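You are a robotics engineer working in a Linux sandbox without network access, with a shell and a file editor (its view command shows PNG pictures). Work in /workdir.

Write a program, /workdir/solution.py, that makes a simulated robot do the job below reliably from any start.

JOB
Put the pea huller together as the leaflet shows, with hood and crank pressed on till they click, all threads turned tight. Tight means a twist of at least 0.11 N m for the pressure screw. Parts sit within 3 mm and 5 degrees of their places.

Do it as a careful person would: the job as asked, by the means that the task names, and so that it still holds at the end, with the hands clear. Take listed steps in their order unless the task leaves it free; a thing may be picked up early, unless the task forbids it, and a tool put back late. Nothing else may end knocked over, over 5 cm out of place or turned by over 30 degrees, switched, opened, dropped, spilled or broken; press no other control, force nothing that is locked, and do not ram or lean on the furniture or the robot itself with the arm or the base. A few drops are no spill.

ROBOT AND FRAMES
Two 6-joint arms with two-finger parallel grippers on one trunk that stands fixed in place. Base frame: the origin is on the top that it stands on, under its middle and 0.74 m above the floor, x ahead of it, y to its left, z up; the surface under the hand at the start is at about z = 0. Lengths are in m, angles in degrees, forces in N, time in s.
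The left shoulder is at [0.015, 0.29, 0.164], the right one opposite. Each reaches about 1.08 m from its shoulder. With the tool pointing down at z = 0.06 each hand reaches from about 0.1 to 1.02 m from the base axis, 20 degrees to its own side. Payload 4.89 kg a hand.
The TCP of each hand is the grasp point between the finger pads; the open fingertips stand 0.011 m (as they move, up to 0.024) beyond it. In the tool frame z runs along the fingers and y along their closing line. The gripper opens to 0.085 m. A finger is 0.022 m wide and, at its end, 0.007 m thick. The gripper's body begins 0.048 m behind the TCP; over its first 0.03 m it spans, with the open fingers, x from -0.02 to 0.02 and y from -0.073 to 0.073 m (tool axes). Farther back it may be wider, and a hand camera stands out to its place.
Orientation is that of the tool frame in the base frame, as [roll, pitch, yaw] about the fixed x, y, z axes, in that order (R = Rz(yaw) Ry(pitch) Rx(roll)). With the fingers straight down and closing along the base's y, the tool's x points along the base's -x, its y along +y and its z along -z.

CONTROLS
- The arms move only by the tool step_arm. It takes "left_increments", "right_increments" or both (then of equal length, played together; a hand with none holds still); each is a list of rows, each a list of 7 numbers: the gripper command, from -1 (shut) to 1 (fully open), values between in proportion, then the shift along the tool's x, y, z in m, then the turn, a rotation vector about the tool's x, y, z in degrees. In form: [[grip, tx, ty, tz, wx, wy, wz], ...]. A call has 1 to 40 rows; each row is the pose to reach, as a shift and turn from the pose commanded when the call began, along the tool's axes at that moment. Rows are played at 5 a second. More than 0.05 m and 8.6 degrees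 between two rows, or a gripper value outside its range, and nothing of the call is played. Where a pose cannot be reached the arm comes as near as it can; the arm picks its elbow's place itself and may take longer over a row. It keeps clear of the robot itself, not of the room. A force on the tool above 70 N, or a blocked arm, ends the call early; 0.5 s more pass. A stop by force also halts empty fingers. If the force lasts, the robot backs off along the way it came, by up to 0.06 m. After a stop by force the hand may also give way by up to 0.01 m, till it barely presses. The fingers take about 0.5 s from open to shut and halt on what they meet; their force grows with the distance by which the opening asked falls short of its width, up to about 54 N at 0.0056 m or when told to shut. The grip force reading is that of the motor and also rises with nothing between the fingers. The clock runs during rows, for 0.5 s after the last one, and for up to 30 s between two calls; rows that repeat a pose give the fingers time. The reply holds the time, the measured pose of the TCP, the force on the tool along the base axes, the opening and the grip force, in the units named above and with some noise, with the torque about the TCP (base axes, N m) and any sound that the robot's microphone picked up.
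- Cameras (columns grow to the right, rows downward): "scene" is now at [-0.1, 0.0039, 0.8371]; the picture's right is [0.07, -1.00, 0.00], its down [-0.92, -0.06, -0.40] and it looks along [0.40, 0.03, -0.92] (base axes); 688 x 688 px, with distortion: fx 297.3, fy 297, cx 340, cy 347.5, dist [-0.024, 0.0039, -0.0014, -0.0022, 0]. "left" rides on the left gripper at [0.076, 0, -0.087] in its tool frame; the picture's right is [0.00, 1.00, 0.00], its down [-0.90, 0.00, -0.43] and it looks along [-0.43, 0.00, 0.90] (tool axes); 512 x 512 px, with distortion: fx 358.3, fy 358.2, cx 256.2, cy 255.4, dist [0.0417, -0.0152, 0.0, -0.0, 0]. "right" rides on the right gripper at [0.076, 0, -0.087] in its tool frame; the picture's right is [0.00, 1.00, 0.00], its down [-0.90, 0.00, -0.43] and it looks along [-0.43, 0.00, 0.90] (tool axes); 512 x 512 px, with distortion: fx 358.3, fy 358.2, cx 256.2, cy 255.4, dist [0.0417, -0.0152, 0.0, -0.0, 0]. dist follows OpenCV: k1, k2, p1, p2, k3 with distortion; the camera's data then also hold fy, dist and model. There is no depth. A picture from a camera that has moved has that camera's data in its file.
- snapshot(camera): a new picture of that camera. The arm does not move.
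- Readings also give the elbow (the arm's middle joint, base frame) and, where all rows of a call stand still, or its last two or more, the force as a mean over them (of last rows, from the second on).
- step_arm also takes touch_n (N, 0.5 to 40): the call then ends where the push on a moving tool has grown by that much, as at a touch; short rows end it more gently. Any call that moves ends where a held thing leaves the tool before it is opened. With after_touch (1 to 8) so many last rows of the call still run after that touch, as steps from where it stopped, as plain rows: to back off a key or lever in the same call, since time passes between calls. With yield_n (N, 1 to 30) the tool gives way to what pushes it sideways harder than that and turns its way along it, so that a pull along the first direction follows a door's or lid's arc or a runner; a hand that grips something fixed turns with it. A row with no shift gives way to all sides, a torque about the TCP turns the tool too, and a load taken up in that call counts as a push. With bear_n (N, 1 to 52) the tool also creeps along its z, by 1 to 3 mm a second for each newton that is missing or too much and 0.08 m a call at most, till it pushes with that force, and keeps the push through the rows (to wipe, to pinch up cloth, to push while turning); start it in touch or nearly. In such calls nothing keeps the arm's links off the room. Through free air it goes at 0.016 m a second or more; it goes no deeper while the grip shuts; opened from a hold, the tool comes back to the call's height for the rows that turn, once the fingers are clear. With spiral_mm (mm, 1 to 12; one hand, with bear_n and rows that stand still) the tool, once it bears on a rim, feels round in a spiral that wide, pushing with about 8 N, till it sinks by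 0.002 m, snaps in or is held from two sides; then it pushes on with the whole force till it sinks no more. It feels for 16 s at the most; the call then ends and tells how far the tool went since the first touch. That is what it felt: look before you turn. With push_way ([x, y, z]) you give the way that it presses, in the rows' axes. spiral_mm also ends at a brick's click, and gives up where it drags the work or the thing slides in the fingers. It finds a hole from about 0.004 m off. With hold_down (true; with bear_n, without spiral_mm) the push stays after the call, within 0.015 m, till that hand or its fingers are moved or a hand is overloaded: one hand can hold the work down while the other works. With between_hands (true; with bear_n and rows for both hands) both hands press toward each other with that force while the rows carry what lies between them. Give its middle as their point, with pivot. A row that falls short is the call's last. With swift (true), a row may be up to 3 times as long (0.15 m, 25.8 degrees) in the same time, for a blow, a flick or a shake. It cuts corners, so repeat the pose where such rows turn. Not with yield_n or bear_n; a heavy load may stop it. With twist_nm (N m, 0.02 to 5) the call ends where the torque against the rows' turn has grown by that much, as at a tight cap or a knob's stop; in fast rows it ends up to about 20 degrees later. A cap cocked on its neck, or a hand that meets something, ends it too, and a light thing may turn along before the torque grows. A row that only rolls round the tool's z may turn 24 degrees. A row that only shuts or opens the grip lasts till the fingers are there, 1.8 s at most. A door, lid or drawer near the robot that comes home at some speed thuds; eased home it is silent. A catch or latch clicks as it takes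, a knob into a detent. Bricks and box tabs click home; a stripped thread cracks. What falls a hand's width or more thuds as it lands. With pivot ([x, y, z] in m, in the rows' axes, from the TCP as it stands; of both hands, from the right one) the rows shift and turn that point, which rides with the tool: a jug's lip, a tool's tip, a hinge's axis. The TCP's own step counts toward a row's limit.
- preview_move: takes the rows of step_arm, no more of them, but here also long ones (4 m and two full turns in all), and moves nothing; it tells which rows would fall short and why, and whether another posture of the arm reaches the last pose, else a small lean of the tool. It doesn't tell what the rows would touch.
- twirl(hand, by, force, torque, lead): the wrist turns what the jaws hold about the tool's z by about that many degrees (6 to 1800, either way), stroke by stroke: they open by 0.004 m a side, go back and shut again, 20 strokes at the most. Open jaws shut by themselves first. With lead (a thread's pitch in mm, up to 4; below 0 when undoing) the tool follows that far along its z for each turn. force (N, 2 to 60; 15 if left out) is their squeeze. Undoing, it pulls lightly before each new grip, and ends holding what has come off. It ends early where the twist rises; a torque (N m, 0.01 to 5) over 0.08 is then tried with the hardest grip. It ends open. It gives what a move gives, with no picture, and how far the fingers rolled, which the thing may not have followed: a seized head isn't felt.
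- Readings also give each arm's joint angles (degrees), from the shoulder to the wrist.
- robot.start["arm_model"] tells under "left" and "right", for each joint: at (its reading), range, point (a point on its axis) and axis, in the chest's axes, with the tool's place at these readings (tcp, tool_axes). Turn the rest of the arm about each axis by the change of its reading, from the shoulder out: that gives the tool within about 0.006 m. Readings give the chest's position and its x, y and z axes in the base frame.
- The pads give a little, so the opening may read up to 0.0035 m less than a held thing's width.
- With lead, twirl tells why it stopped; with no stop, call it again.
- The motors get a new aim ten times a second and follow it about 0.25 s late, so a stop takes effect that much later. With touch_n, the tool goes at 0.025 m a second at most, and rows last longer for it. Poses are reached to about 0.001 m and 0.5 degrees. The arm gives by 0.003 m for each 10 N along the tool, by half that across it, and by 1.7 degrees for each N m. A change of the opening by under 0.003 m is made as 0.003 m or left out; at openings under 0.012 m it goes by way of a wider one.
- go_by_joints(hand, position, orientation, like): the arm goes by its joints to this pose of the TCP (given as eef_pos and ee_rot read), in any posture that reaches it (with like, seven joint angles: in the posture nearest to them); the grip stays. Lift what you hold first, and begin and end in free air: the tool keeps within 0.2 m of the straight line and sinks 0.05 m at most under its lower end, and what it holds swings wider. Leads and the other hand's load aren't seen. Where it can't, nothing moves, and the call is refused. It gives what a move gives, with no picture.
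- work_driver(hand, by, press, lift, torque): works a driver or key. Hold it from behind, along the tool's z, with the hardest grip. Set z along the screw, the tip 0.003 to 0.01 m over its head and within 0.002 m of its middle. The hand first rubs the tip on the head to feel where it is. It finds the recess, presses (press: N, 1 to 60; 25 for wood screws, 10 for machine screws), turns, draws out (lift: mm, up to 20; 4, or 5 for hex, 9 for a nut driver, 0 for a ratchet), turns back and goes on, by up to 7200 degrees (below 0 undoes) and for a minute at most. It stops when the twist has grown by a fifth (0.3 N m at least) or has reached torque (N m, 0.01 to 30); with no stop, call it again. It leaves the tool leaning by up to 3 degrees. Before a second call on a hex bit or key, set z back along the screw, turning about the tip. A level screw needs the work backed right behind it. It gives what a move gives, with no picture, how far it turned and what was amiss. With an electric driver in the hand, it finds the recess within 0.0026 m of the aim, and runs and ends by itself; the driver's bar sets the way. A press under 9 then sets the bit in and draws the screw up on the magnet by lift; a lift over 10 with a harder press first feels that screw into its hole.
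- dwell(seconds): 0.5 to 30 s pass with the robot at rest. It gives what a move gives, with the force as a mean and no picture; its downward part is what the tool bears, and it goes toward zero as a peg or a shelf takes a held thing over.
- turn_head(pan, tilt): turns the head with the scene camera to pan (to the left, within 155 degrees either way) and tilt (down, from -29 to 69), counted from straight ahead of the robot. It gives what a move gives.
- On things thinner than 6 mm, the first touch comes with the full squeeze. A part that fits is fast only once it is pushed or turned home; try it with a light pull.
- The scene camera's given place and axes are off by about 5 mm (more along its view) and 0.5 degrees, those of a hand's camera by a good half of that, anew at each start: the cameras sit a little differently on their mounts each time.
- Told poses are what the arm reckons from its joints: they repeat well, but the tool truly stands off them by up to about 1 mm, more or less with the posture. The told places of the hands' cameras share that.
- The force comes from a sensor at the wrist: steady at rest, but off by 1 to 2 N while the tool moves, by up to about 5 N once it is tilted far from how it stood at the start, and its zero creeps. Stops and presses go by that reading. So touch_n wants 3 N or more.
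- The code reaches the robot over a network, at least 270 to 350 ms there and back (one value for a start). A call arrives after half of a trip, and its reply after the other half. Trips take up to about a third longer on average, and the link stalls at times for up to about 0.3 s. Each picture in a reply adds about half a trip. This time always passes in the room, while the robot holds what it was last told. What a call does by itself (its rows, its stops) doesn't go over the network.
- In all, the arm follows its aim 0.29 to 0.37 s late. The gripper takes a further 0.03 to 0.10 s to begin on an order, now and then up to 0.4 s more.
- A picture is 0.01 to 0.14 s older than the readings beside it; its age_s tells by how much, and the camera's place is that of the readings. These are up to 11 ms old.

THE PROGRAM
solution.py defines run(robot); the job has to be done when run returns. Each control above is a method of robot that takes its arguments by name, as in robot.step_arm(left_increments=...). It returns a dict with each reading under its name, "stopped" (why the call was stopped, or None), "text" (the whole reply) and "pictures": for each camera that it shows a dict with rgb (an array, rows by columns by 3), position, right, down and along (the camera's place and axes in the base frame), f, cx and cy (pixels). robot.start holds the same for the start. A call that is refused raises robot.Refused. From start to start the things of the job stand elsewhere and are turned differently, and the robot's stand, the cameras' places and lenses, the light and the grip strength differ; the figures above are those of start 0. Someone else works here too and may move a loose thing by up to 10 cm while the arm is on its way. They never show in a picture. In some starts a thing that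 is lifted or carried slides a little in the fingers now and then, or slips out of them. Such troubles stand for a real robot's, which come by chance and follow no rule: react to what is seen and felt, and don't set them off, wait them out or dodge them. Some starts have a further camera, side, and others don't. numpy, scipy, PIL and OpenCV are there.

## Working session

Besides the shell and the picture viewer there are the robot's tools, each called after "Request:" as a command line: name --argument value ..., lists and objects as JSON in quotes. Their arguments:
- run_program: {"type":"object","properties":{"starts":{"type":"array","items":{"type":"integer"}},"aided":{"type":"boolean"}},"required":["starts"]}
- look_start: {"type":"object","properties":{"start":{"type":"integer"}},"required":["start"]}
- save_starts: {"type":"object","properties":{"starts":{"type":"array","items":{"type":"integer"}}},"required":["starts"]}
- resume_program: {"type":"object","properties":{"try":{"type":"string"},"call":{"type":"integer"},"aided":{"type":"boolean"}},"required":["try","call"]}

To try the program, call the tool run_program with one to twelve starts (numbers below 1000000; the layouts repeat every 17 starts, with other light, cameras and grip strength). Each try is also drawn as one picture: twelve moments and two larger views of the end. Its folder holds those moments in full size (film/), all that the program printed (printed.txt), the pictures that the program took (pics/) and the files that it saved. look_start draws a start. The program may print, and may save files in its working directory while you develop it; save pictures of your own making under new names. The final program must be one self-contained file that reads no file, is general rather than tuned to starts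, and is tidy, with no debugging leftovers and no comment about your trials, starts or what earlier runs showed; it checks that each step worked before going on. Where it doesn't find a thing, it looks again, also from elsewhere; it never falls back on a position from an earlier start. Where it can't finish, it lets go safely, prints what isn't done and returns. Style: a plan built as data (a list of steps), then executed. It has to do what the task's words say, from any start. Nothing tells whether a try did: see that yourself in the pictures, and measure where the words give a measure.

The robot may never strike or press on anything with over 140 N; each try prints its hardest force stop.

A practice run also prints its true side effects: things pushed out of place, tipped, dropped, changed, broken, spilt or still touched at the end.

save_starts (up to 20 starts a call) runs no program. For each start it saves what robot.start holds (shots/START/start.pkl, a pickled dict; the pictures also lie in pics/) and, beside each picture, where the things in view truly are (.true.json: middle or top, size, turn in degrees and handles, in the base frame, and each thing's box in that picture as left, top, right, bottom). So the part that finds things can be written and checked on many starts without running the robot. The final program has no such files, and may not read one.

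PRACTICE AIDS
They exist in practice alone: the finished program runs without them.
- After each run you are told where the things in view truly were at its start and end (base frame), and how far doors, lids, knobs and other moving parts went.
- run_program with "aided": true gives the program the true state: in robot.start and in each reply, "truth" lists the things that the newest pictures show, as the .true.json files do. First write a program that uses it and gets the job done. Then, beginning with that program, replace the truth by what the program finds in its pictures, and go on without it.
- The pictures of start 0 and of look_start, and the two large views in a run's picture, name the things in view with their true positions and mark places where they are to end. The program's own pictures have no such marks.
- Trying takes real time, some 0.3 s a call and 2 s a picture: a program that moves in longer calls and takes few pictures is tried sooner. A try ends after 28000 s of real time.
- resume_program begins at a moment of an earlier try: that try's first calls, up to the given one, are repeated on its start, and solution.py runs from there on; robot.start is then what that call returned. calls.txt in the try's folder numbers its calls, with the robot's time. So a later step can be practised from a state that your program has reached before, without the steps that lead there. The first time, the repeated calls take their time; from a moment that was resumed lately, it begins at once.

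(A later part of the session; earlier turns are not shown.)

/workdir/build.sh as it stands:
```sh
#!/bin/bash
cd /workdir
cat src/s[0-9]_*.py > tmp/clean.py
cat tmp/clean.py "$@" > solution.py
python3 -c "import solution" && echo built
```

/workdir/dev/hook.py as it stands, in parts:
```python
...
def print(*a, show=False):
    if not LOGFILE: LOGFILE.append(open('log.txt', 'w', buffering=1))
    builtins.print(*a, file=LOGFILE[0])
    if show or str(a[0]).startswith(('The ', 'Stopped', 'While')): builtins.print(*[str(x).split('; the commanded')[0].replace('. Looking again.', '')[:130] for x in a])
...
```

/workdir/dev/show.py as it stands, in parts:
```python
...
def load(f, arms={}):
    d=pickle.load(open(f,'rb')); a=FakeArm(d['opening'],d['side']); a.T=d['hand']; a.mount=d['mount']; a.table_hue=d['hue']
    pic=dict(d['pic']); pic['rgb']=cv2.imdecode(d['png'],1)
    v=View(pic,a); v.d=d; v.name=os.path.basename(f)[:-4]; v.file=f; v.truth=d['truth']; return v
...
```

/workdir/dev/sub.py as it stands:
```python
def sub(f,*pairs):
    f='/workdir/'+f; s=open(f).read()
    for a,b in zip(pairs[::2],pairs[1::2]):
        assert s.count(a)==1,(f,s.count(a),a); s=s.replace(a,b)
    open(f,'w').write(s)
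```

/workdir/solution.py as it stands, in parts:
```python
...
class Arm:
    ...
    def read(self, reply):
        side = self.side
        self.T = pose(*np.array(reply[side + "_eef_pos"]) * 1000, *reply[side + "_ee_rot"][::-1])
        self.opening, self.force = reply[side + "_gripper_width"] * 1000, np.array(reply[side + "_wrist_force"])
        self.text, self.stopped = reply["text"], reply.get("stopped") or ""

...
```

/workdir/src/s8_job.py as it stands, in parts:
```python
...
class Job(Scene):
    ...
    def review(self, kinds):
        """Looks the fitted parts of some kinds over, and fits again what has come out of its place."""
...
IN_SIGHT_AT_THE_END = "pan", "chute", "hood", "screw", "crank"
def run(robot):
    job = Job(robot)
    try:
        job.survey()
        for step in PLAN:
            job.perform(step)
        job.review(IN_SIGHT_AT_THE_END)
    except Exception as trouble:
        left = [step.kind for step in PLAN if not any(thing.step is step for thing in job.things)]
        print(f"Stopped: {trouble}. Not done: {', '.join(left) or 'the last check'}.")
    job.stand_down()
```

```bash
cd /workdir; for d in runs/031_*; do echo $d snaps $(grep -c "heard: snap" $d/log.txt) torque $(grep -c "rose to the" $d/log.txt) other: $(grep -o "heard: [a-z ,]*" $d/log.txt | grep -v snap | sort | uniq -c | tr '\n' ' ') $(tail -1 $d/log.txt); done; grep -B8 -A14 "NOT SITTING" runs/031_start67/log.txt | grep -v preview | cut -c1-200; grep -h "SLIDE" runs/031_*/log.txt | awk '{k=$2; n[k]++; if(!(k in m)||$4<m[k])m[k]=$4} END{for(k in n)print k,n[k],m[k]}'; grep -h "SLIDE" runs/031_*/log.txt | awk '$4<0.35'
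```

```text
runs/031_start67 snaps 2 torque 2 other: real 1454 cpu 147
runs/031_start68 snaps 2 torque 2 other: real 1461 cpu 148
runs/031_start69 snaps 2 torque 2 other: real 1485 cpu 145
runs/031_start70 snaps 2 torque 2 other: real 1423 cpu 148
runs/031_start71 snaps 2 torque 2 other: real 1544 cpu 153
runs/031_start72 snaps 2 torque 2 other: real 1473 cpu 164
runs/031_start73 snaps 2 torque 2 other: 3 heard: thud stopped in row real 1820 cpu 237
runs/031_start74 snaps 2 torque 2 other: real 1460 cpu 146
runs/031_start75 snaps 2 torque 2 other: real 1435 cpu 144
runs/031_start76 snaps 2 torque 2 other: real 1428 cpu 144
runs/031_start77 snaps 2 torque 2 other: real 1636 cpu 163
runs/031_start78 snaps 2 torque 2 other: 1 heard: thud stopped in row real 1622 cpu 181
[413] 983s l n2  [190.7 -42.6 333.2] [-179.8   14.8  135.1] F[ 1.3 -0.7 -0.4] w85.3/0
  VIEW v086_review
[416] 988s l n20  [ 363.1 -115.4  333.3] [-179.9   12.8    6.3] F[ 0.  -0.9  1. ] w85.3/0
[417] 990s l n2  [ 372.9 -117.1  332.6] [180.   14.9   0.2] F[0.5 0.2 1. ] w85.3/0
  VIEW v087_review
>> sits_pan real 1434 cpu 145
  fit pan [225.2 -98.8   9.5  -0.3  -4.1   0.8] moved [ 2.9  0.5  1.5 -0.2 -4.1  1. ] mis 5.2 agree 0.89
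  NOT SITTING pan
>> sits_chute real 1434 cpu 145
  fit chute [256.9 -99.2  68.2   0.2  -3.6  -0. ] moved [ 0.9  0.2  0.4  0.3 -0.4  0.2] mis 1.1 agree 0.92
>> sits_hood real 1434 cpu 146
  fit hood [290.3 -99.6 128.    0.   -0.4  -0.2] moved [ 0.3  0.  -0.   0.  -0.4  0. ] mis 0.4 agree 0.96
>> sits_screw real 1434 cpu 146
  fit screw [ 290.2 -156.7  146.7   -0.1   -0.9   -0.4] moved [ 0.4 -0.1 -0.3 -0.1 -0.9 -0.1] mis 0.5 agree 0.94
>> sits_screw real 1434 cpu 146
  fit screw [290.8 -42.5 146.7   0.5  -0.9  -0.2] moved [ 0.6  0.2 -0.3  0.5 -0.9  0. ] mis 0.6 agree 0.92
>> sits_crank real 1434 cpu 146
  fit crank [ 290.2 -171.    80.5  176.4   89.7  176.7] moved [-0.5 -0.4  0.6 -0.5  0.3  0. ] mis 1.0 agree 0.90
>> in_place_pan real 1434 cpu 146
[420] 997s l n20  [ 215.6 -114.   260.4] [179.8   3.1 127.2] F[ 1.5 -0.6  0.4] w85.3/0
[421] 1000s l n13  [155.6 -99.5 169.4] [ 179.9   14.9 -180. ] F[ 1.8 -0.8 -0.4] w85.3/0
in_hand_screw 24 0.51
in_hand_whiteroller 12 0.55
in_hand_pan 12 0.48
in_hand_chute 13 0.53
in_hand_blackroller 12 0.58
in_hand_block 26 0.48
in_hand_crank 14 0.12
in_hand_hood 14 0.59
  SLIDE in_hand_crank 14.5 0.12
  SLIDE in_hand_crank 2.75 0.22
```

```bash
cd /workdir; grep -h "rose to the" runs/031_start6[78]/log.txt | cut -c1-420; grep -h "twirl" runs/031_start67/calls.txt; grep -i -E "force|side" runs/031_start67/printed.txt | head; ls runs/031_start67 | grep -v pkl
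```

```text
[324] 722s r n0 {'by': 1440, 'force': 15, 'torque': 0.2, 'lead': 2.0} [ 290.4 -156.8  185.8] [-179.8   -0.5 -147.3] F[-0.7 -0.8 -0.3] w38.4/0 fingers rolled: 9.0 strokes: 2 stopped: the twist at the wrist rose to the torque asked for
[359] 875s l n0 {'by': 1440, 'force': 15, 'torque': 0.2, 'lead': 2.0} [289.7 -42.4 187.4] [180.   -0.8 131.2] F[0.8 0.6 0.1] w38.0/0 fingers rolled: 19.0 strokes: 2 stopped: the twist at the wrist rose to the torque asked for
[339] 770s r n0 {'by': 1440, 'force': 15, 'torque': 0.2, 'lead': 2.0} [290.6 -57.3 186.2] [-179.5    0.5  -91.4] F[-0.1  0.5  0. ] w38.3/0 fingers rolled: 28.0 strokes: 2 stopped: the twist at the wrist rose to the torque asked for
[372] 922s l n0 {'by': 1440, 'force': 15, 'torque': 0.2, 'lead': 2.0} [289.7  56.7 185.7] [-180.     0.3  149.9] F[ 0.2 -0.3  0.6] w38.3/0 fingers rolled: 8.0 strokes: 2 stopped: the twist at the wrist rose to the torque asked for
323 701.5 s twirl
324 722.3 s twirl
358 854.3 s twirl
359 875.4 s twirl
calls.txt
film
film.png
log.txt
pics
printed.txt
solution.py
```

View /workdir/runs/031_start73/film.png

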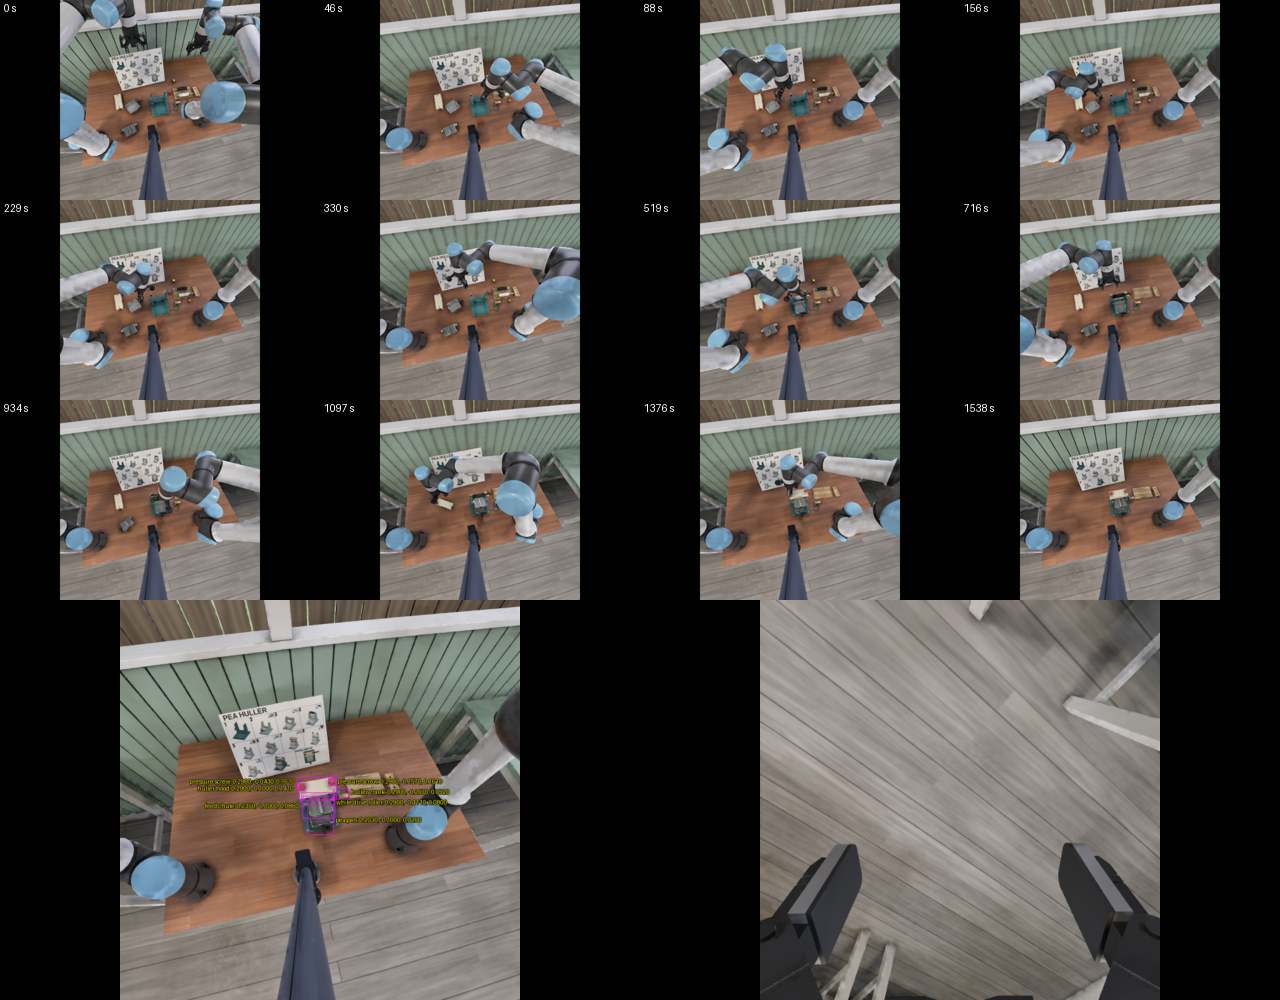

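```bash
cd /workdir; cat src/s1_geometry.py src/s2_shapes.py
```

```text
"""Assembles the pea huller with two arms and their hand cameras.

Lengths are in mm and angles in degrees; only Arm and View speak the robot's metres.
"""
import re
from collections import Counter, namedtuple
from contextlib import suppress
from functools import cached_property, lru_cache
from itertools import product

import cv2
import numpy as np
from scipy.spatial import ConvexHull
from scipy.spatial.transform import Rotation


# ---------------------------------------------------------------- poses

def pose(x=0.0, y=0.0, z=0.0, yaw=0.0, pitch=0.0, roll=0.0):
    T = np.eye(4)
    T[:3, :3] = Rotation.from_euler("xyz", [roll, pitch, yaw], degrees=True).as_matrix()
    T[:3, 3] = x, y, z
    return T


def twist(step):
    """The pose for a shift and a rotation vector."""
    T = np.eye(4)
    T[:3, :3] = Rotation.from_rotvec(step[3:], degrees=True).as_matrix()
    T[:3, 3] = step[:3]
    return T


def step_between(A, B):
    """The shift and rotation vector from A to B, in the axes of A."""
    D = inv(A) @ B
    return np.r_[D[:3, 3], Rotation.from_matrix(D[:3, :3]).as_rotvec(degrees=True)]


def apart(A, B):
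    step = step_between(A, B)
    return norm(step[:3]), norm(step[3:])


def apply(T, points):
    return np.asarray(points) @ T[:3, :3].T + T[:3, 3]


def unit(v):
    return v / np.maximum(norm(v, axis=-1, keepdims=True), 1e-12)


def wrap(angle):
    return (angle + 180) % 360 - 180


def bearing(v):
    return np.degrees(np.arctan2(v[..., 1], v[..., 0]))


def tilt(T):
    """How far a tool is from pointing straight down."""
    return np.degrees(np.arccos(np.clip(-T[..., 2, 2], -1, 1)))


def at_height(T, z):
    return pose(z=z - T[2, 3]) @ T


def tool(x, y, z, look=0.0, lean=0.0):
    """A tool pointing down, its camera facing the bearing `look`; `lean` tips the fingers that way."""
    return pose(x, y, z, look, -lean) @ DOWN


def least(gaps):
    """The smallest of some gaps; it takes no more of them once one is closed."""
    smallest = np.inf
    for gap in gaps:
        smallest = min(smallest, gap)
        if smallest <= 0:
            break
    return smallest


inv, norm = np.linalg.inv, np.linalg.norm
DOWN = np.diag([-1.0, 1.0, -1.0, 1.0])
DIRECTIONS = np.array([pose(yaw=137.5 * k, pitch=np.degrees(np.arcsin(k / 100)))[:3, 0] for k in range(-100, 101)])
QUARTER_TURNS = [twist(np.r_[0, 0, 0, turn]) for turn in Rotation.create_group("O").as_rotvec(degrees=True)]


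# ---------------------------------------------------------------- bodies

class Solid:
    """A convex body of one material between two polygons with equally many corners."""

    def __init__(self, lower, upper, material):
        a, b = np.array(lower, float), np.array(upper, float)
        a2, b2 = np.roll(a, -1, 0), np.roll(b, -1, 0)
        self.material, self.corners = material, np.vstack([a, b])
        normals = unit(np.vstack([np.cross(b2 - a, b - a2), np.cross(a, a2).sum(0), np.cross(b, b2).sum(0)]))
        anchors = np.vstack([a, a[0], b[0]])
        normals *= np.sign(np.sum(normals * (anchors - self.corners.mean(0)), 1))[:, None]
        self.normals, self.offsets = normals, np.sum(normals * anchors, 1)
        side, each = normals[:-2], np.ones((len(a), 1))
        self.edges = (np.vstack([a, b, a]), np.vstack([a2, b2, b]), np.vstack([side, side, side]),
                      np.vstack([each * normals[-2], each * normals[-1], np.roll(side, 1, 0)]))

    def distance(self, points):
        return (points @ self.normals.T - self.offsets).max(1)

    def entry(self, eye, rays):
        """After how many of their lengths the rays from `eye` meet the body; infinite where they miss it."""
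        rate = rays @ self.normals.T
        t = (self.offsets - self.normals @ eye) / np.where(np.abs(rate) < 1e-9, 1e-9, rate)
        near = np.where(rate < 0, t, 0).max(1)
        return np.where(near < np.where(rate >= 0, t, np.inf).min(1), near, np.inf)


def rectangle(x0, x1, y0, y1, z):
    return [(x0, y0, z), (x1, y0, z), (x1, y1, z), (x0, y1, z)]


def rounded(x, y, radius, z):
    signs = (1, 1), (-1, 1), (-1, -1), (1, -1)
    return [(sx * (x - radius) + radius * np.cos(a), sy * (y - radius) + radius * np.sin(a), z)
            for quarter, (sx, sy) in enumerate(signs) for a in (quarter + np.linspace(0, 1, 4)) * np.pi / 2]


def circle(centre, axis, radius, corners=24):
    a = np.arange(corners) * 2 * np.pi / corners
    return centre + np.roll(np.c_[0 * a, np.cos(a), np.sin(a)], axis, 1) * radius * 1.005


def box(x0, x1, y0, y1, z0, z1, material):
    return Solid(rectangle(x0, x1, y0, y1, z0), rectangle(x0, x1, y0, y1, z1), material)


def rod(centre, axis, radius, start, end, material, end_radius=None):
    way = np.eye(3)[axis]
    return Solid(circle(centre + start * way, axis, radius), circle(centre + end * way, axis, end_radius or radius),
                 material)


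class Shape:
    """A union of solids, with points along its edges and along flat marks such as holes."""

    def __init__(self, solids, marks=(), spacing=1.5):
        self.solids = solids
        edges = [solid.edges for solid in solids]
        for loop, normal in marks:
            normals = np.tile(np.array(normal, float), (len(loop), 1))
            edges.append((np.array(loop, float), np.roll(loop, -1, 0), normals, normals))
        start, end, left, right = (np.vstack(column) for column in zip(*edges))
        length = norm(end - start, axis=1)
        count = np.ceil(length / spacing).astype(int).clip(1)
        edge = np.repeat(np.arange(len(start)), count)
        share = (np.arange(len(edge)) - (np.cumsum(count) - count)[edge] + 0.5) / count[edge]
        points, left, right = start[edge] + (end - start)[edge] * share[:, None], left[edge], right[edge]
        flat = np.all(left == right, 1)
        sharp = flat | (np.sum(left * right, 1) < 0.8)
        ways = left - right, right - left, left + right
        a, b, c = (self.distance(points + 0.1 * unit(way))[:, None] < 0 for way in ways)
        keep = ~(sharp & ~flat & ((a != b) & ~c)[:, 0]) & ~(a & b & c)[:, 0]
        self.outward = unit(np.where(c & a, ways[1], np.where(c & b, ways[0], ways[2])))[keep]
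        self.points, self.left, self.right, self.sharp = points[keep], left[keep], right[keep], sharp[keep]
        self.along = ((end - start) / count[:, None])[edge][keep]
        self.corners = np.vstack([solid.corners for solid in solids])
        self.centre = (self.corners.min(0) + self.corners.max(0)) / 2
        self.radius = norm(self.corners - self.centre, axis=1).max()

    def distance(self, points):
        return np.min([solid.distance(points) for solid in self.solids], axis=0)

    def hides(self, eye, points):
        return np.any([solid.entry(eye, points - eye) < 1 for solid in self.solids], axis=0)

    @cached_property
    def skin(self):
        """Points spread evenly over the surface, with their normals and materials."""
        hulls = [ConvexHull(solid.corners) for solid in self.solids]
        a, b, c = np.vstack([hull.points[hull.simplices] for hull in hulls]).transpose(1, 0, 2)
        normals = np.vstack([hull.equations[:, :3] for hull in hulls])
        materials = np.repeat([solid.material for solid in self.solids], [len(hull.simplices) for hull in hulls])
        area, k = np.cumsum(norm(np.cross(b - a, c - a), axis=1)), np.arange(400) + 0.5
        face = np.searchsorted(area, area[-1] * k / len(k))
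        u, v = np.sqrt(k * 0.7549 % 1)[:, None], (k * 0.5698 % 1)[:, None]
        points = a[face] * (1 - u) + b[face] * u * (1 - v) + c[face] * u * v
        bare = self.distance(points + 0.3 * normals[face]) > 0
        return points[bare], normals[face][bare], materials[face][bare]

    @cached_property
    def material(self):
        """The material that covers most of it."""
        return Counter(self.skin[2]).most_common(1)[0][0]

    @cached_property
    def bulk(self):
        """The middle of what is made of that material."""
        corners = np.vstack([solid.corners for solid in self.solids if solid.material == self.material])
        return (corners.min(0) + corners.max(0)) / 2

    @cached_property
    def exposure(self):
        """For each of the DIRECTIONS: which points of the skin the shape itself leaves in sight."""
        points, normals, _ = self.skin
        return np.array([~self.hides(self.centre + 300 * way, points + 0.3 * normals) for way in DIRECTIONS])

    def heights(self, T):
        z = apply(T, self.corners)[:, 2]
        return z.min(), z.max()

    def mismatch(self, A, B):
        """How far the shape at A sticks out of the shape at B."""
        return self.distance(apply(inv(B) @ A, self.points)).max()

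    def outline(self, eye):
        """Indices of the edge points that show from `eye`."""
        a, b = (np.sum((eye - self.points) * normals, 1) > 0 for normals in (self.left, self.right))
        index = np.flatnonzero((a != b) | (self.sharp & a))
        return index[~self.hides(eye, self.points[index] + 0.2 * self.outward[index])]


def hidden(eye, points, bodies):
    """Which points one of the (shape, pose) pairs hides from `eye`."""
    out = np.zeros(len(points), bool)
    for shape, T in bodies:
        out[~out] = shape.hides(apply(inv(T), eye), apply(inv(T), points[~out]))
    return out


def clearance(shape, T, bodies, enough=30.0):
    """The gap between a shape at T and the nearest of the (shape, pose) pairs."""
    gap = enough
    for other, U in bodies:
        M = inv(U) @ T
        if norm(apply(M, shape.centre) - other.centre) < shape.radius + other.radius + gap:
            gap = min(gap, other.distance(apply(M, shape.points[::2])).min(),
                      shape.distance(apply(inv(M), other.points[::3])).min())
    return gap


# ---------------------------------------------------------------- the things

BOTH = 1, -1
UP = 0, 0, 1


def frame_shape():
    """Its origin lies on the table midway between the slots; x points away from the pan."""
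    solids = [box(-127.4, 45, -74.8, 74.8, 0, 7.5, "teal"), box(-16, -12, -51, 51, 7.5, 54, "teal"),
              box(-123.2, -119.4, -51.5, 51.5, 7.5, 13.3, "teal")]
    marks = []
    for s in BOTH:
        solids += [box(-23.8, 23.8, s * 51, s * 63, 7.5, 74.2, "teal"),
                   rod((-34, s * 57, 0), 2, 10.5, 66, 85.8, "teal"),
                   box(-119.4, -30.2, s * 47.6, s * 51.5, 7.5, 13.3, "teal")]
        for t in BOTH:
            solids += [box(t * 6.5, t * 23.8, s * 51, s * 63, 74.2, 132, "teal"),
                       Solid(rectangle(t * 6.5, t * 23.8, s * 51, s * 63, 132),
                             rectangle(t * 8, t * 22.3, s * 52.5, s * 61.5, 135.8), "teal")]
        marks += [(circle((-34, s * 57, 85.8), 2, 4, 16), UP)]
        marks += [(circle((x, s * 64.2, 8), 2, 5, 16), UP) for x in (-114.8, 35.8)]
    return Shape(solids, marks)


def pan_shape():
    (a, b), (c, d) = ([rounded(x - inset, y - inset, 7.7 - inset, z) for inset in (0, 1.4)]
                      for x, y, z in ((49.5, 45.7, 2.3), (50.1, 46.1, 35.5)))
    walls = [Solid([a[k], a[k - 1], b[k - 1], b[k]], [c[k], c[k - 1], d[k - 1], d[k]], "steel") for k in range(len(a))]
    floor, handle = Solid(rounded(45, 41.2, 3.2, 0), a, "steel"), box(-87.4, -49, -8.6, 8.6, 23.8, 32.7, "black")
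    return Shape([*walls, floor, handle])


def chute_shape():
    solids = [box(-56, 14.8, -44, 44, 20, 21.8, "steel"), box(-56, 8, -6, 6, 21.8, 37.7, "steel"),
              box(-56, -54, -45.8, 45.8, 0, 20, "steel")]
    for s in BOTH:
        solids += [box(-56, 7.7, s * 43.6, s * 45.8, 20, 38, "steel"), box(-7, 7, s * 44, s * 64, 18, 21.8, "steel"),
                   rod((0, s * 57, 0), 2, 3.8, 0, 18, "steel")]
    return Shape(solids)


def hood_shape():
    solids, marks = [box(-28, 28, -70, 70, 20.6, 26.1, "cream")], []
    for s in BOTH:
        solids += [box(s * 25.5, s * 28, -70, 70, 0, 20.6, "cream")]
        solids += [box(s * 13, s * 25.5, t * near, t * far, z, 20.6, "cream")
                   for t in BOTH for near, far, z in ((64, 70, 0), (51, 64, 7.8))]
        marks += [(circle((0, s * 57, z), 2, 4.3, 16), (0, 0, way)) for z, way in ((26.1, 1), (20.6, -1))]
    return Shape(solids, marks)


def roller_shape(material, stub_end):
    return Shape([rod((0, 0, 0), 1, 5.8, stub_end, 65.1, "steel"), rod((0, 0, 0), 1, 9, -48.8, 48.8, "steel"),
                  rod((0, 0, 0), 1, 15, -44.6, 44.6, material)])


SHAPES = {
    "frame": frame_shape(),
    "pan": pan_shape(),
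    "white roller": roller_shape("white", -89.4),
    "black roller": roller_shape("black", -65.1),
    "block": Shape([box(-6.1, 6.1, -6.8, 6.8, 0, 29.5, "brass")]
                   + [box(-11, 11, s * 6.8, s * 10.4, 3.2, 29.5, "brass") for s in BOTH], spacing=1),
    "chute": chute_shape(),
    "hood": hood_shape(),
    "screw": Shape([rod((0, 0, 0), 2, 3.7, 0, 17, "steel"), rod((0, 0, 0), 2, 12.7, 17, 28, "red", 12.2)], spacing=1),
    "crank": Shape([rod((0, 0, 0), 1, 10, -23.8, 0, "teal"), box(0, 62, -23.8, -16.2, -6.1, 6.1, "teal"),
                    rod((55, 0, 0), 1, 10, -69.4, -25.8, "wood")], [(circle((0, 0, 0), 1, 5.5, 16), (0, 1, 0))]),
    "roller rest": Shape([box(-58, 58, -85, 85, 0, 8, "wood")]
                         + [box(x - 2, x + 2, -33, 33, 8, 13, "wood") for x in (-47, -18, 18, 47)]),
    "screw holder": Shape([box(-50, 50, -20, 20, 0, 17, "wood")],
                          [(circle((s * 27.5, 0, 17), 2, 4.5, 16), UP) for s in BOTH]),
    "leaflet": Shape([Solid(rectangle(0, 193, -210, 210, 0), rectangle(172, 176, -210, 210, 265), "white")], spacing=5),
}

SHOULDERS = {"left": np.array([60.0, 420.0]), "right": np.array([60.0, -420.0])}
ROBOT = Shape([rod((*xy, 0), 2, 75, 0, 230, "other") for xy in SHOULDERS.values()]
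              + [rod((0, 0, 0), 2, 58, 0, 25, "other"), box(-40, 73, -29, 29, 0, 110, "other"),
                 rod((-35, 0, 0), 2, 45, 0, 500, "other")], spacing=8)
# Carried parts keep this wider berth from the arms' bases.
BERTH = Shape([rod((*xy, 0), 2, 92, 0, 230, "other") for xy in SHOULDERS.values()], spacing=8)
WALL = Shape([box(0, 100, -1500, 1500, 0, 1000, "other")], spacing=100)
UPPER_ARM = Shape([rod((0, 0, 0), 1, 64, -80, 80, "other"), rod((0, 0, 0), 2, 58, 0, 490, "other")], spacing=20)


# ---------------------------------------------------------------- the hand

CAMERA = pose(76.4, 0, -86.6, yaw=90, roll=-25.5)
PALM = Shape([box(28, 101, -20, 20, -121, -79, "other"), box(-55, -30, -16, 16, -121, -83, "other"),
              rod((0, 0, 0), 2, 39, -190, -97, "other"), rod((0, 0, 0), 2, 50, -290, -190, "other")], spacing=4)


def fingertip(opening):
    """How far the fingertips stand beyond the TCP."""
    return np.sqrt(57.15 ** 2 - (opening / 2 - 6) ** 2) - 32.9


@lru_cache(maxsize=None)
def fingers_shape(opening):
    """The two fingers and their links in the tool frame."""
    def plate(half, *corners):
        return [Solid(*([(x, s * y, z) for y, z in corners] for x in (-half, half)), "other") for s in BOTH]

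    def link(half, a, b, radius):
        way = unit(b - a) * radius
        across = way[::-1] * (1, -1)
        return plate(half, a - way + across, b + way + across, b + way - across, a - way - across)

    y, z = opening / 2, fingertip(opening)
    knuckle = np.array([y + 6.7, z - 44.5])
    swing = np.arcsin((y - 6) / 57.15) + np.radians(57.2)
    elbow = np.array([30.6, -83.9]) + 31.7 * np.array([np.sin(swing), np.cos(swing)])
    return Shape(plate(11, (y, z), (y + 7.2, z), (y + 7.2, z - 37.5), (y, z - 37.5))
                 + plate(8, (y + 7, z - 5), (y + 13, z - 18), (y + 16, z - 38), (y + 31, z - 52), (y + 1, z - 50))
                 + link(18, np.array([12.7, -77.4]), knuckle, 6) + link(14, elbow, knuckle + (17.9, -6.5), 6)
                 + link(14, np.array([30.6, -83.9]), elbow, 8) + [box(-19, 19, -22, 22, -100, -64, "other")], spacing=3)
```

```bash
cd /workdir; sed -n 1,129p src/s3_vision.py; cat src/s4_finding.py
```

```text
# ---------------------------------------------------------------- pictures

OPPONENTS = np.float32([[0.33, 0.34, 0.33], [1, -1, 0], [0, 0.8, -0.8]])


class View:
    """A picture of a hand camera, with the place of that camera and the parts of the arm that may show in it."""

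    def __init__(self, picture, arm):
        self.arm, self.hand, self.rgb = arm, arm.T.copy(), picture["rgb"]
        self.hand[:3, :3] = Rotation.from_matrix(
            np.c_[picture["right"], picture["down"], picture["along"]] @ CAMERA[:3, :3].T).as_matrix()
        self.focal = np.array([picture["f"], picture.get("fy", picture["f"])])
        self.middle = np.array([picture["cx"], picture["cy"]])
        self.distortion = np.array(picture.get("dist", np.zeros(5)), float)
        self.own = [(fingers_shape(round(arm.opening)), self.hand), (UPPER_ARM, arm.links(self.hand)[0])]

    @property
    def T(self):
        return self.hand @ self.arm.mount

    @property
    def tone(self):
        """Brightness, red against green and green against blue."""
        return cv2.transform(cv2.GaussianBlur(self.rgb.astype(np.float32) + 12, (0, 0), 0.7), OPPONENTS)

    def project(self, points):
        C = apply(inv(self.T), points)
        x, y = np.moveaxis((C[..., :2] / np.maximum(C[..., 2:], 1)).clip(-2, 2), -1, 0)
        k1, k2, p1, p2, k3 = self.distortion
        r = np.minimum(x * x + y * y, 3)
        gain = 1 + r * (k1 + r * (k2 + r * k3))
        return np.stack([x * gain + 2 * p1 * x * y + p2 * (r + 2 * x * x),
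                         y * gain + 2 * p2 * x * y + p1 * (r + 2 * y * y)], -1) * self.focal + self.middle

    def shows(self, points, others=()):
        """Which points are in the picture and hidden neither by the arm nor by the (shape, pose) pairs."""
        uv, ahead = self.project(points), apply(inv(self.T), points)[:, 2] > 20
        seen = np.all((uv > 4) & (uv < np.array(self.rgb.shape[1::-1]) - (5, 26)), 1) & ahead
        seen[seen] = ~hidden(self.T[:3, 3], points[seen], [*self.own, *others])
        return seen


Edges = namedtuple("Edges", "points gradient pixels offset contrast length")


def sample(picture, pixels):
    return cv2.remap(picture, np.float32(pixels), None, cv2.INTER_LINEAR, borderMode=cv2.BORDER_REPLICATE)


def find_edges(shape, T, view, tone, reach, others):
    """For each edge point that shows: how far off, in pixels, the nearest edge of the picture lies."""
    index = shape.outline(apply(inv(T), view.T[:3, 3]))
    index = index[view.shows(apply(T, shape.points[index] + 0.7 * shape.outward[index]), others)]
    if len(index) == 0:
        return Edges(*np.zeros((2, 0, 3)), np.zeros((0, 2)), *np.zeros((3, 0)))
    points = apply(T, shape.points[index])
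    uv = view.project(points)
    along = view.project(apply(T, shape.points[index] + shape.along[index])) - uv
    length, along = norm(along, axis=1), unit(along)
    across = along[:, ::-1] * (1, -1)
    steps = np.arange(-reach - 1.5, reach + 1.75, 0.5)
    grid = uv[:, None] + steps[:, None] * across[:, None]
    profile = sum(sample(tone, grid + k * along[:, None]) for k in (-1.5, 0, 1.5)) / 3
    slope = norm(profile[:, 2:] - profile[:, :-2], axis=2) / profile[..., :1].mean(1)
    before, middle, after, steps = slope[:, :-2], slope[:, 1:-1], slope[:, 2:], steps[2:-2]
    peaks = middle * ((middle >= before) & (middle > after))
    best = np.arange(len(uv)), np.argmax(np.sqrt(peaks) * np.exp(-0.5 * (steps / reach) ** 2), 1)
    fraction = (before - after)[best] / np.minimum((before - 2 * middle + after)[best], -1e-6)
    gradient = np.stack([np.sum((view.project(points + 0.01 * way) - uv) * across, 1) / 0.01 for way in np.eye(3)], 1)
    offset = steps[best[1]] + 0.25 * fraction.clip(-1, 1)
    return Edges(points, gradient, uv, offset, peaks[best], np.minimum(length, 3) / 3)


def levers(axes, edges):
    """How the edge points move across their edges for each component of a twist in `axes`."""
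    gradient = edges.gradient @ axes[:3, :3]
    return np.c_[gradient, np.radians(np.cross(apply(inv(axes), edges.points), gradient))]


def solve(J, edges, reach, slack, so_far):
    """A robust least-squares step; `slack` is how far each unknown is expected to stray in all."""
    offset = np.concatenate([e.offset for e in edges])
    trust = np.concatenate([np.minimum(e.contrast / 0.08, 1) ** 2 * e.length for e in edges])
    stiffness, step = np.maximum(slack, 1e-4) ** -2.0, np.zeros(len(slack))
    for _ in range(8):
        weighted = J.T * trust / (1 + ((offset - J @ step) / (0.3 * reach)) ** 2)
        step = np.linalg.solve(weighted @ J + np.diag(stiffness), weighted @ offset - stiffness * so_far)
    return step


def extent(edges):
    return sum(np.sum(e.length) for e in edges)


def agreement(edges):
    """The share of the outline that lies on an edge of the picture."""
    hits = sum(np.sum(e.length * (np.abs(e.offset) < 1.2) * np.minimum(e.contrast / 0.04, 1)) for e in edges)
    return hits / max(extent(edges), 10)


def support(edges):
    """How much of the pictures' strong edges the outline accounts for, counting each spot once."""
    cells = {}
    for k, e in enumerate(edges):
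        for (u, v), hit in zip(e.pixels // 4, (np.abs(e.offset) < 1.2) * np.minimum(e.contrast / 0.15, 1)):
            cells[k, u, v] = max(cells.get((k, u, v), 0), hit)
    return sum(cells.values())


ON_TABLE, FREE = (20, 20, 0, 0, 0, 20), (20,) * 6


def fit(shape, T, views, slack=ON_TABLE, others=()):
    """Moves a shape onto the edges in the views. Returns its pose and those edges."""
    axes = pose(*apply(T, shape.centre))
    local, total, tones = inv(axes) @ T, np.zeros(6), [view.tone for view in views]
    for reach in 6, 4, 3, 2, 2:
        edges = [find_edges(shape, axes @ local, view, tone, reach, others) for view, tone in zip(views, tones)]
        step = solve(np.vstack([levers(axes, e) for e in edges]), edges, reach, np.array(slack, float), total)
        axes, total = axes @ twist(step), total + step
    return axes @ local, edges


DEPTHS = np.arange(-4, 20, 0.25)




# ---------------------------------------------------------------- finding things by their colours

# Mean and spread of each material against the table: brightness, redness and yellowness, as logarithms.
COLOURS = {
    "table": [((0.0, 0.0, 0.0), (0.2, 0.04, 0.025))],
    "teal": [((-0.15, -0.84, 0.42), (0.3, 0.1, 0.07))],
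    "steel": [((0.3, -0.34, 0.07), (0.3, 0.04, 0.025))],
    "black": [((-0.64, -0.31, 0.02), (0.25, 0.045, 0.025))],
    "white": [((0.6, -0.32, 0.06), (0.28, 0.04, 0.025))],
    "cream": [((0.55, -0.28, 0.11), (0.28, 0.04, 0.025))],
    "wood": [((0.22, -0.16, 0.14), (0.25, 0.04, 0.025))],
    "brass": [((-0.08, -0.11, 0.5), (0.35, 0.07, 0.09)), ((-0.96, 0.28, 0.34), (0.3, 0.1, 0.13))],
    "red": [((-0.16, 0.56, -0.57), (0.3, 0.15, 0.1))],
}
MATERIALS = list(COLOURS)
HUES = np.float32([[0.33, 0.34, 0.33], [1, -1, 0], [-0.75, 1.55, -0.8]])


class Rays:
    """A view at half size as rays from the camera."""

    def __init__(self, view):
        self.view, self.eye, self.size = view, view.T[:3, 3], cv2.pyrDown(view.rgb).shape[:2]
        pixels = 2.0 * np.mgrid[:self.size[1], :self.size[0]].T.reshape(-1, 1, 2)
        lens = np.c_[np.diag(np.r_[view.focal, 1])[:, :2], np.r_[view.middle, 1]]
        flat = cv2.undistortPoints(pixels, lens, view.distortion)[:, 0]
        self.rays = np.float32(unit(np.c_[flat, np.ones(len(flat))]) @ view.T[:3, :3].T)

    def rgb(self):
        return cv2.pyrDown(np.float32(self.view.rgb)).reshape(-1, 3)

    def hue(self):
        return np.log(self.rgb() + 8) @ HUES.T

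    def depth_at(self, z, index=slice(None)):
        return (self.eye[2] - z) / np.maximum(-self.rays[index, 2], 0.1)

    def ground(self):
        """Where each ray meets the plane of the table."""
        return self.eye[:2] + self.rays[:, :2] * self.depth_at(0)[:, None]

    def render(self, bodies):
        """The distance and the material that each ray meets first; -1 stands for one that is not known."""
        depth, material = np.float32(self.depth_at(0)), np.zeros(len(self.rays), np.int8)
        for shape, T in [*bodies, *self.view.own, (ROBOT, np.eye(4))]:
            eye, rays = apply(inv(T), self.eye), self.rays @ T[:3, :3]
            for solid in shape.solids:
                middle = unit(solid.corners.mean(0) - eye)
                widest = (unit(solid.corners - eye) @ middle).min()
                near = np.flatnonzero(rays @ middle >= (widest if widest > 0 else -1))
                entry = solid.entry(eye, rays[near])
                first = entry < depth[near]
                depth[near[first]] = entry[first]
                plain = solid.material in COLOURS and shape is not SHAPES["leaflet"]
                material[near[first]] = MATERIALS.index(solid.material) if plain else -1
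        return depth, material

    def matches(self):
        """For each material and ray: near 1 where no other material suits the hue better."""
        hue = self.hue() - self.view.arm.table_hue
        odds = np.float32([np.max([(1 + np.sum(((hue - mean) / spread) ** 2, 1) / 4) ** -3.5 / np.prod(spread)
                                   for mean, spread in blends], 0) for blends in COLOURS.values()])
        match = np.sqrt(odds / np.maximum(odds.max(0), 1))
        match[:, self.rgb().min(1) > 235] = [[name in ("steel", "white", "cream")] for name in MATERIALS]
        return match


def measure_table(arm, views):
    """Sets the table's hue for an arm's camera; returns spots of the table that the views show."""
    views = [Rays(view) for view in views]
    arm.table_hue = np.median(np.vstack([v.hue()[np.abs(v.ground()).max(1) < 450] for v in views]), 0)
    bare = [cv2.erode(np.uint8(v.matches()[0].reshape(v.size) > 0.9), np.ones((5, 5))).ravel() > 0 for v in views]
    return np.vstack([v.ground()[mask] for v, mask in zip(views, bare)])


class Evidence(Rays):
    """What a view shows of each material beyond the things that are known."""

    def __init__(self, view, bodies, table):
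        super().__init__(view)
        self.depth, self.behind = self.render(bodies)
        ground, match = self.ground(), self.matches()
        off_table = (self.behind == 0) & np.any((ground < table[0]) | (ground > table[1]), 1)
        unknown = np.uint8((self.behind < 0) | off_table).reshape(self.size)
        unknown[0] = unknown[-12:] = unknown[:, [0, -1]] = 1
        self.known = cv2.dilate(unknown, np.ones((5, 5))).ravel() == 0
        self.gain = np.float16((match - np.take_along_axis(match, self.behind.clip(0)[None], 0)) * self.known)

    def weigh(self, shape, poses):
        """For each pose: the share of the surface that shows, and that share weighed by its evidence."""
        points, normals, names = shape.skin
        eyes = np.einsum("nij,ni->nj", poses[:, :3, :3], self.eye - poses[:, :3, 3])
        sight, up = np.float32(eyes[:, None] - points), np.float32(poses[:, 2, :3])
        distance = np.sqrt(np.einsum("npi,npi->np", sight, sight))
        facing = np.einsum("npi,pi->np", sight, np.float32(normals)).clip(0) / distance
        mirrors_table = 2 * facing * (up @ normals.T) < np.einsum("npi,ni->np", sight, up) / distance
        facing *= shape.exposure[np.argmax((eyes - shape.centre) @ DIRECTIONS.T, 1)]
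        places = points @ poses[:, :3, :3].transpose(0, 2, 1) + poses[:, None, :3, 3]
        facing /= (1 - places[..., 2] / self.eye[2]).clip(0.5, 1) ** 2
        uv = (self.view.project(places) / 2 + 0.5).astype(int).clip(0, np.array(self.size[::-1]) - 1)
        ray = uv[..., 1] * self.size[1] + uv[..., 0]
        materials = [MATERIALS.index(name) for name in names]
        facing *= np.where(self.behind[ray] == materials, 0.4, 1)
        gain = self.gain[materials, ray]
        excused = mirrors_table & (names == "steel") & (gain < 0.2)
        weight = facing * (self.known[ray] & (distance < self.depth[ray] + 6) & ~excused)
        return np.array([weight.mean(1), (weight * gain).mean(1)])

    def guesses(self, shape, stances, count, rng):
        """Poses that put a point of the shape on a ray which shows its material."""
        points, _, names = shape.skin
        gain = np.float64(self.gain[MATERIALS.index(shape.material)]).reshape(self.size)
        chance = cv2.erode(gain, np.ones((2, 2))).ravel().clip(0) ** 2 * np.minimum(self.depth, 600) ** 2 + 1e-9
        ray = rng.choice(len(chance), count, p=chance / chance.sum())
        poses = rng.choice(stances or [np.eye(4)], count)
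        turns = rng.normal(size=(count, 4)) * ((0, 0, 1, 1) if stances else 1)
        poses[:, :3, :3] = Rotation.from_quat(turns).as_matrix() @ poses[:, :3, :3]
        lever = np.einsum("nij,nj->ni", poses[:, :3, :3], rng.choice(points[names == shape.material], count))
        if stances:
            depth = self.depth_at(lever[:, 2] + poses[:, 2, 3], ray)
        else:
            depth = self.depth[ray] - 150 * rng.uniform(size=count) ** 2
        poses[:, :3, 3] = self.eye + self.rays[ray] * depth[:, None] - lever
        return poses


class Sighting(namedtuple("Sighting", "T aloft agreement support colour share doubt")):
    """A pose, with how well the edges and the colours bear it out and how much of each it accounts for."""

    def convinces(self, agreement=0.55):
        return self.agreement > agreement and self.colour > 0.25


class Search:
    """Looks for one shape in some views, among the things that are known."""

    def __init__(self, shape, views, bodies, table):
        self.shape, self.bodies, self.rng = shape, bodies, np.random.default_rng(0)
        self.evidence = [Evidence(view, bodies, table) for view in views]

    def weigh(self, poses):
        batches = np.array_split(poses, len(poses) // 300 + 1)
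        return np.hstack([sum(e.weigh(self.shape, batch) for e in self.evidence) for batch in batches])

    def refine(self, T, aloft=False, doubt=None):
        """Fits a pose to the edges in the three views that show most of it. Unlikely poses carry a doubt."""
        best = sorted(self.evidence, key=lambda e: -e.weigh(self.shape, T[None])[0, 0] / norm(e.eye - T[:3, 3]))
        T, edges = fit(self.shape, T, [e.view for e in best[:3]], FREE if aloft else ON_TABLE, others=self.bodies)
        shown, gain = self.weigh(T[None])[:, 0]
        if doubt is None:
            sunk = min(clearance(self.shape, T, self.bodies, 0), self.shape.heights(T)[0]) < -4
            doubt = 0.15 * aloft + 0.75 * sunk
        return Sighting(T, aloft, agreement(edges), support(edges), gain / max(shown, 0.05), gain, doubt)

    def distinct(self, poses, count):
        """The best poses that are not much alike."""
        shape, chosen = self.shape, []
        gap, turns, moments = 0.3 * shape.radius, poses[:, :3, :3], np.cov(shape.corners.T)
        spreads = (turns @ moments @ turns.transpose(0, 2, 1)).reshape(-1, 9)
        marks = np.c_[poses[:, :3] @ np.r_[shape.centre, 1], 2 * spreads / shape.radius, 2 * gap * turns[:, 2]]
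        for k in np.argsort(-self.weigh(poses)[1]):
            if len(chosen) < count and np.all(norm(marks[chosen] - marks[k], axis=1) > gap):
                chosen.append(k)
        return poses[chosen]

    def roughly(self, stances, around, within):
        """Poses that suit the colours: in one of the stances or, with none given, anywhere."""
        shape, centre = self.shape, np.r_[self.shape.centre, 1]
        poses = np.vstack([e.guesses(shape, stances, 2400 // len(self.evidence), self.rng) for e in self.evidence])
        if around is not None:
            gaps = norm(poses[:, :2] @ centre - around[:2], axis=1)
            poses = poses[gaps <= max(within, gaps.min())]
        stride = np.sign(ON_TABLE if stances else FREE) * np.repeat([0.3 * shape.radius, 0.3], 3)
        for count, scale in (40, 1), (30, 0.7), (20, 0.5), (12, 0.3), (10, 0.2), (8, 0.1):
            poses = np.repeat(self.distinct(poses, count), 20, 0)
            steps = self.rng.normal(size=(len(poses), 6)) * stride * scale
            steps[::20] = 0
            centres = poses[:, :3] @ centre + steps[:, :3]
            poses[:, :3, :3] = Rotation.from_rotvec(steps[:, 3:]).as_matrix() @ poses[:, :3, :3]
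            poses[:, :3, 3] = centres - poses[:, :3, :3] @ centre[:3]
        return [(T, not stances) for T in self.distinct(poses, 6)]

    def variants(self, sighting, stances, aloft):
        """Poses that are easily mistaken for a sighting: a little shifted, or turned another way about its bulk."""
        T, bulk = sighting.T, self.shape.bulk
        poses = [(pose(7 * np.cos(a), 7 * np.sin(a)) @ T, sighting.aloft) for a in np.radians(range(0, 360, 60))]
        heading = bearing(T[:2, np.argmin(np.abs(T[2, :3]))])
        for stance, yaw in product(stances, range(0, 360, 90)):
            centred = pose(*-apply(stance, bulk)[:2]) @ stance
            poses.append((pose(*apply(T, bulk)[:2], 0, heading + yaw) @ centred, False))
        poses += [(T @ pose(*bulk) @ turn @ pose(*-bulk), True) for turn in QUARTER_TURNS if aloft]
        shares = self.weigh(np.array([T for T, _ in poses]))[1]
        return [variant for variant, share in zip(poses, shares) if share > 0.6 * shares.max()]

    def find(self, stances, aloft=False, around=None, within=60, known=()):
        """The likeliest pose in one of the stances or, with `aloft`, in any; `known` sightings compete too."""
        poses = self.roughly(stances, around, within) + (self.roughly((), around, within) if aloft else [])
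        found = [*known, *(self.refine(*guess) for guess in poses)]
        best = self.best(found)
        for _ in range(3):
            found += [self.refine(*variant) for variant in self.variants(best, stances, aloft)]
            last, best = best, self.best(found)
            if self.shape.mismatch(best.T, last.T) < 2:
                break
        return best

    def best(self, sightings):
        edges, colours = np.max([(s.support, s.share) for s in sightings], 0).clip(1e-6)
        return max(sightings, key=lambda s: s.agreement + s.support / edges + s.share / colours - s.doubt)
```

```bash
cd /workdir; python3 - <<'E'
import pickle, glob, numpy as np
np.set_printoptions(precision=4, suppress=True, linewidth=200)
seen=set()
for f in sorted(glob.glob('shots/*/start.pkl'), key=lambda f:int(f.split('/')[1])):
    s=pickle.load(open(f,'rb'))
    m=s['arm_model']
    if not seen: print(s.keys()); print(m['left'])
    seen.add(1)
    j=lambda side: (m[side]['joints'] if isinstance(m[side],dict) and 'joints' in m[side] else m[side])
    try: print(f.split('/')[1], np.array(j('left')[0]['point']), np.array(j('right')[0]['point']), s.get('chest position', s.get('chest_position')), list(s['pictures']))
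    except Exception as e: print(e); break
E
```

```text
dict_keys(['stopped', 'text', 'clock', 'left_eef_pos', 'left_ee_rot', 'left_wrist_force', 'left_moment', 'left_gripper_width', 'left_gripper_force', 'left_joint angles', 'left_elbow', 'right_eef_pos', 'right_ee_rot', 'right_wrist_force', 'right_moment', 'right_gripper_width', 'right_gripper_force', 'right_joint angles', 'right_elbow', 'chest position', 'chest axes', 'head pan, tilt', 'pictures', 'arm_model'])
{'at': [19.19, 20.6, 0.0, 72.09, 92.74, 89.97, 19.19], 'range': [[-170.0, 170.0], [-95.0, 112.0], [0.0, 0.0], [2.0, 164.0], [-66.0, 273.0], [-170.0, 170.0], [-175.0, 175.0]], 'point': [[0.06, 0.42, 0.0], [0.0146, 0.2897, 0.0], [0.0146, 0.2897, 0.0], [0.1989, 0.3642, 0.3979], [0.5687, 0.2355, 0.3794], [0.527, 0.1156, 0.3794], [0.6215, 0.0826, 0.2795]], 'axis': [[0.0, 0.0, -1.0], [0.3287, 0.9444, 0.0], [0.0, 0.0, 0.0], [0.3287, 0.9444, 0.0], [-0.3287, -0.9444, 0.0], [0.9444, -0.3287, 0.0008], [-0.0005, 0.0008, 1.0]], 'slides': [False, False, False, False, False, False, False], 'tcp': [0.6215, 0.0825, 0.1375], 'tool_axes': [[-1.0, 0.0, -0.0005], [0.0, 1.0, -0.0008], [0.0005, -0.0008, -1.0]]}
0
```

```bash
cd /workdir; python3 - <<'E'
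import pickle, glob, numpy as np
from collections import Counter
c=Counter()
for f in sorted(glob.glob('shots/*/start.pkl'), key=lambda f:int(f.split('/')[1])):
    s=pickle.load(open(f,'rb')); m=s['arm_model']
    c[(tuple(m['left']['point'][0]), tuple(m['right']['point'][0]), tuple(np.round(s['chest position'],3)), tuple(s['pictures']))]+=1
for k,v in c.items(): print(v,k)
E
grep -n "SHOULDERS" src/*.py; ./build.sh; python3 -m pyflakes solution.py 2>&1 | head; awk 'length>120' solution.py | wc -l; grep -n -i -E "print\(|open\(|pickle|truth|start[0-9]|trial|debug" solution.py; wc solution.py
```

```text
29 ((0.06, 0.42, 0.0), (0.06, -0.42, 0.0), (np.float64(0.0), np.float64(0.0), np.float64(0.164)), ('scene', 'right', 'left'))
5 ((0.06, 0.42, 0.0), (0.06, -0.42, 0.0), (np.float64(0.0), np.float64(-0.0), np.float64(0.164)), ('scene', 'right', 'left', 'side'))
src/s2_shapes.py:78:SHOULDERS = {"left": np.array([60.0, 420.0]), "right": np.array([60.0, -420.0])}
src/s2_shapes.py:79:ROBOT = Shape([rod((*xy, 0), 2, 75, 0, 230, "other") for xy in SHOULDERS.values()]
src/s2_shapes.py:83:BERTH = Shape([rod((*xy, 0), 2, 92, 0, 230, "other") for xy in SHOULDERS.values()], spacing=8)
src/s5_arm.py:23:        self.sign, self.shoulder = 1 if side == "left" else -1, SHOULDERS[side]
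built
python3.13: No module named pyflakes
0
487:def imprint(shape, held, view):
1324:        return Hold(held, imprint(part.shape, held, arm.look()))
1328:        distance, likeness = slide(hold.imprint, imprint(part.shape, hold.T, self.arm.look()))
1546:                print(f"The {step.kind}: {trouble}. Looking again.")
1563:                print(f"The {part.kind} seems to have left its place.")
1573:                print(f"While clearing the hands: {trouble}.")
1617:        print(f"Stopped: {trouble}. Not done: {', '.join(left) or 'the last check'}.")
 1618 10306 81231 solution.py
```

```bash
cd /workdir/dev; python3 - <<'E'
from sub import sub
sub('src/s8_job.py', """        job.review(IN_SIGHT_AT_THE_END)
""", """        job.review(IN_SIGHT_AT_THE_END)
        print("The huller is put together: hood and crank have clicked, and both screws are tight.")
""")
E
cd ..; ./build.sh; python3 - <<'E'
import ast, re
src=open('solution.py').read(); t=ast.parse(src)
names=set()
for n in ast.walk(t):
    if isinstance(n,(ast.FunctionDef,ast.ClassDef)): names.add(n.name)
    elif isinstance(n,ast.Name) and isinstance(n.ctx,ast.Store): names.add(n.id)
    elif isinstance(n,ast.Attribute) and isinstance(n.ctx,ast.Store): names.add(n.attr)
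    elif isinstance(n,ast.alias): names.add(n.asname or n.name)
print([n for n in names if len(re.findall(r'\b'+n+r'\b',src))<2])
E
grep -n "#" solution.py | grep -v -- "-----" | cut -c1-150; rm -rf tmp/src_032; cp -r src tmp/src_032; cp solution.py tmp/final_032.py
```

```text
built
['run']
321:# Carried parts keep this wider berth from the arms' bases.
519:# Mean and spread of each material against the table: brightness, redness and yellowness, as logarithms.
734:FREE_PACE, NEAR_PACE = 40, 14  # Per row, in the open and near things.
935:MAKESHIFT = 3  # Grips that cost this much are too rough to fit a part with; they only bring it to the table.
1016:# Places of the hand (x, y to its own side, z), with the bearing and the lean of its camera.
1020:# The camera's bearing, lean and distance for measuring the frame.
1180:# A part is put in with a force, aiming so far beyond its place, and may stop so far short of it.
1186:# How much wider than a part the fingers open, the least room round the hand, and the price of making do with that.
1188:RELEASE = 11  # How much wider than a part the fingers open to let it go.
1189:SHOVE = 55  # How far a part is pushed out of a tight spot.
1190:NUDGES = (0, 0), (1.2, 0), (-1.2, 0), (0, 1.2), (0, -1.2), (0, 0)  # Sideways tries for a part that sticks.
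1191:PUSHES = 16, 24, 32, 40, 46, 52, 52  # In N, for a part that has to click.
1192:TORQUE, PITCH = 0.2, 2.0  # Of the pressure screws, in N m and mm.
1194:RISE = 25, 45, 70, 100, 130  # The heights at which a way up is checked for room.
1195:ATTEMPTS = 12  # For each step of the plan.
1591:# A block is not pressed down, since that would lever up the other end of the black roller.
```

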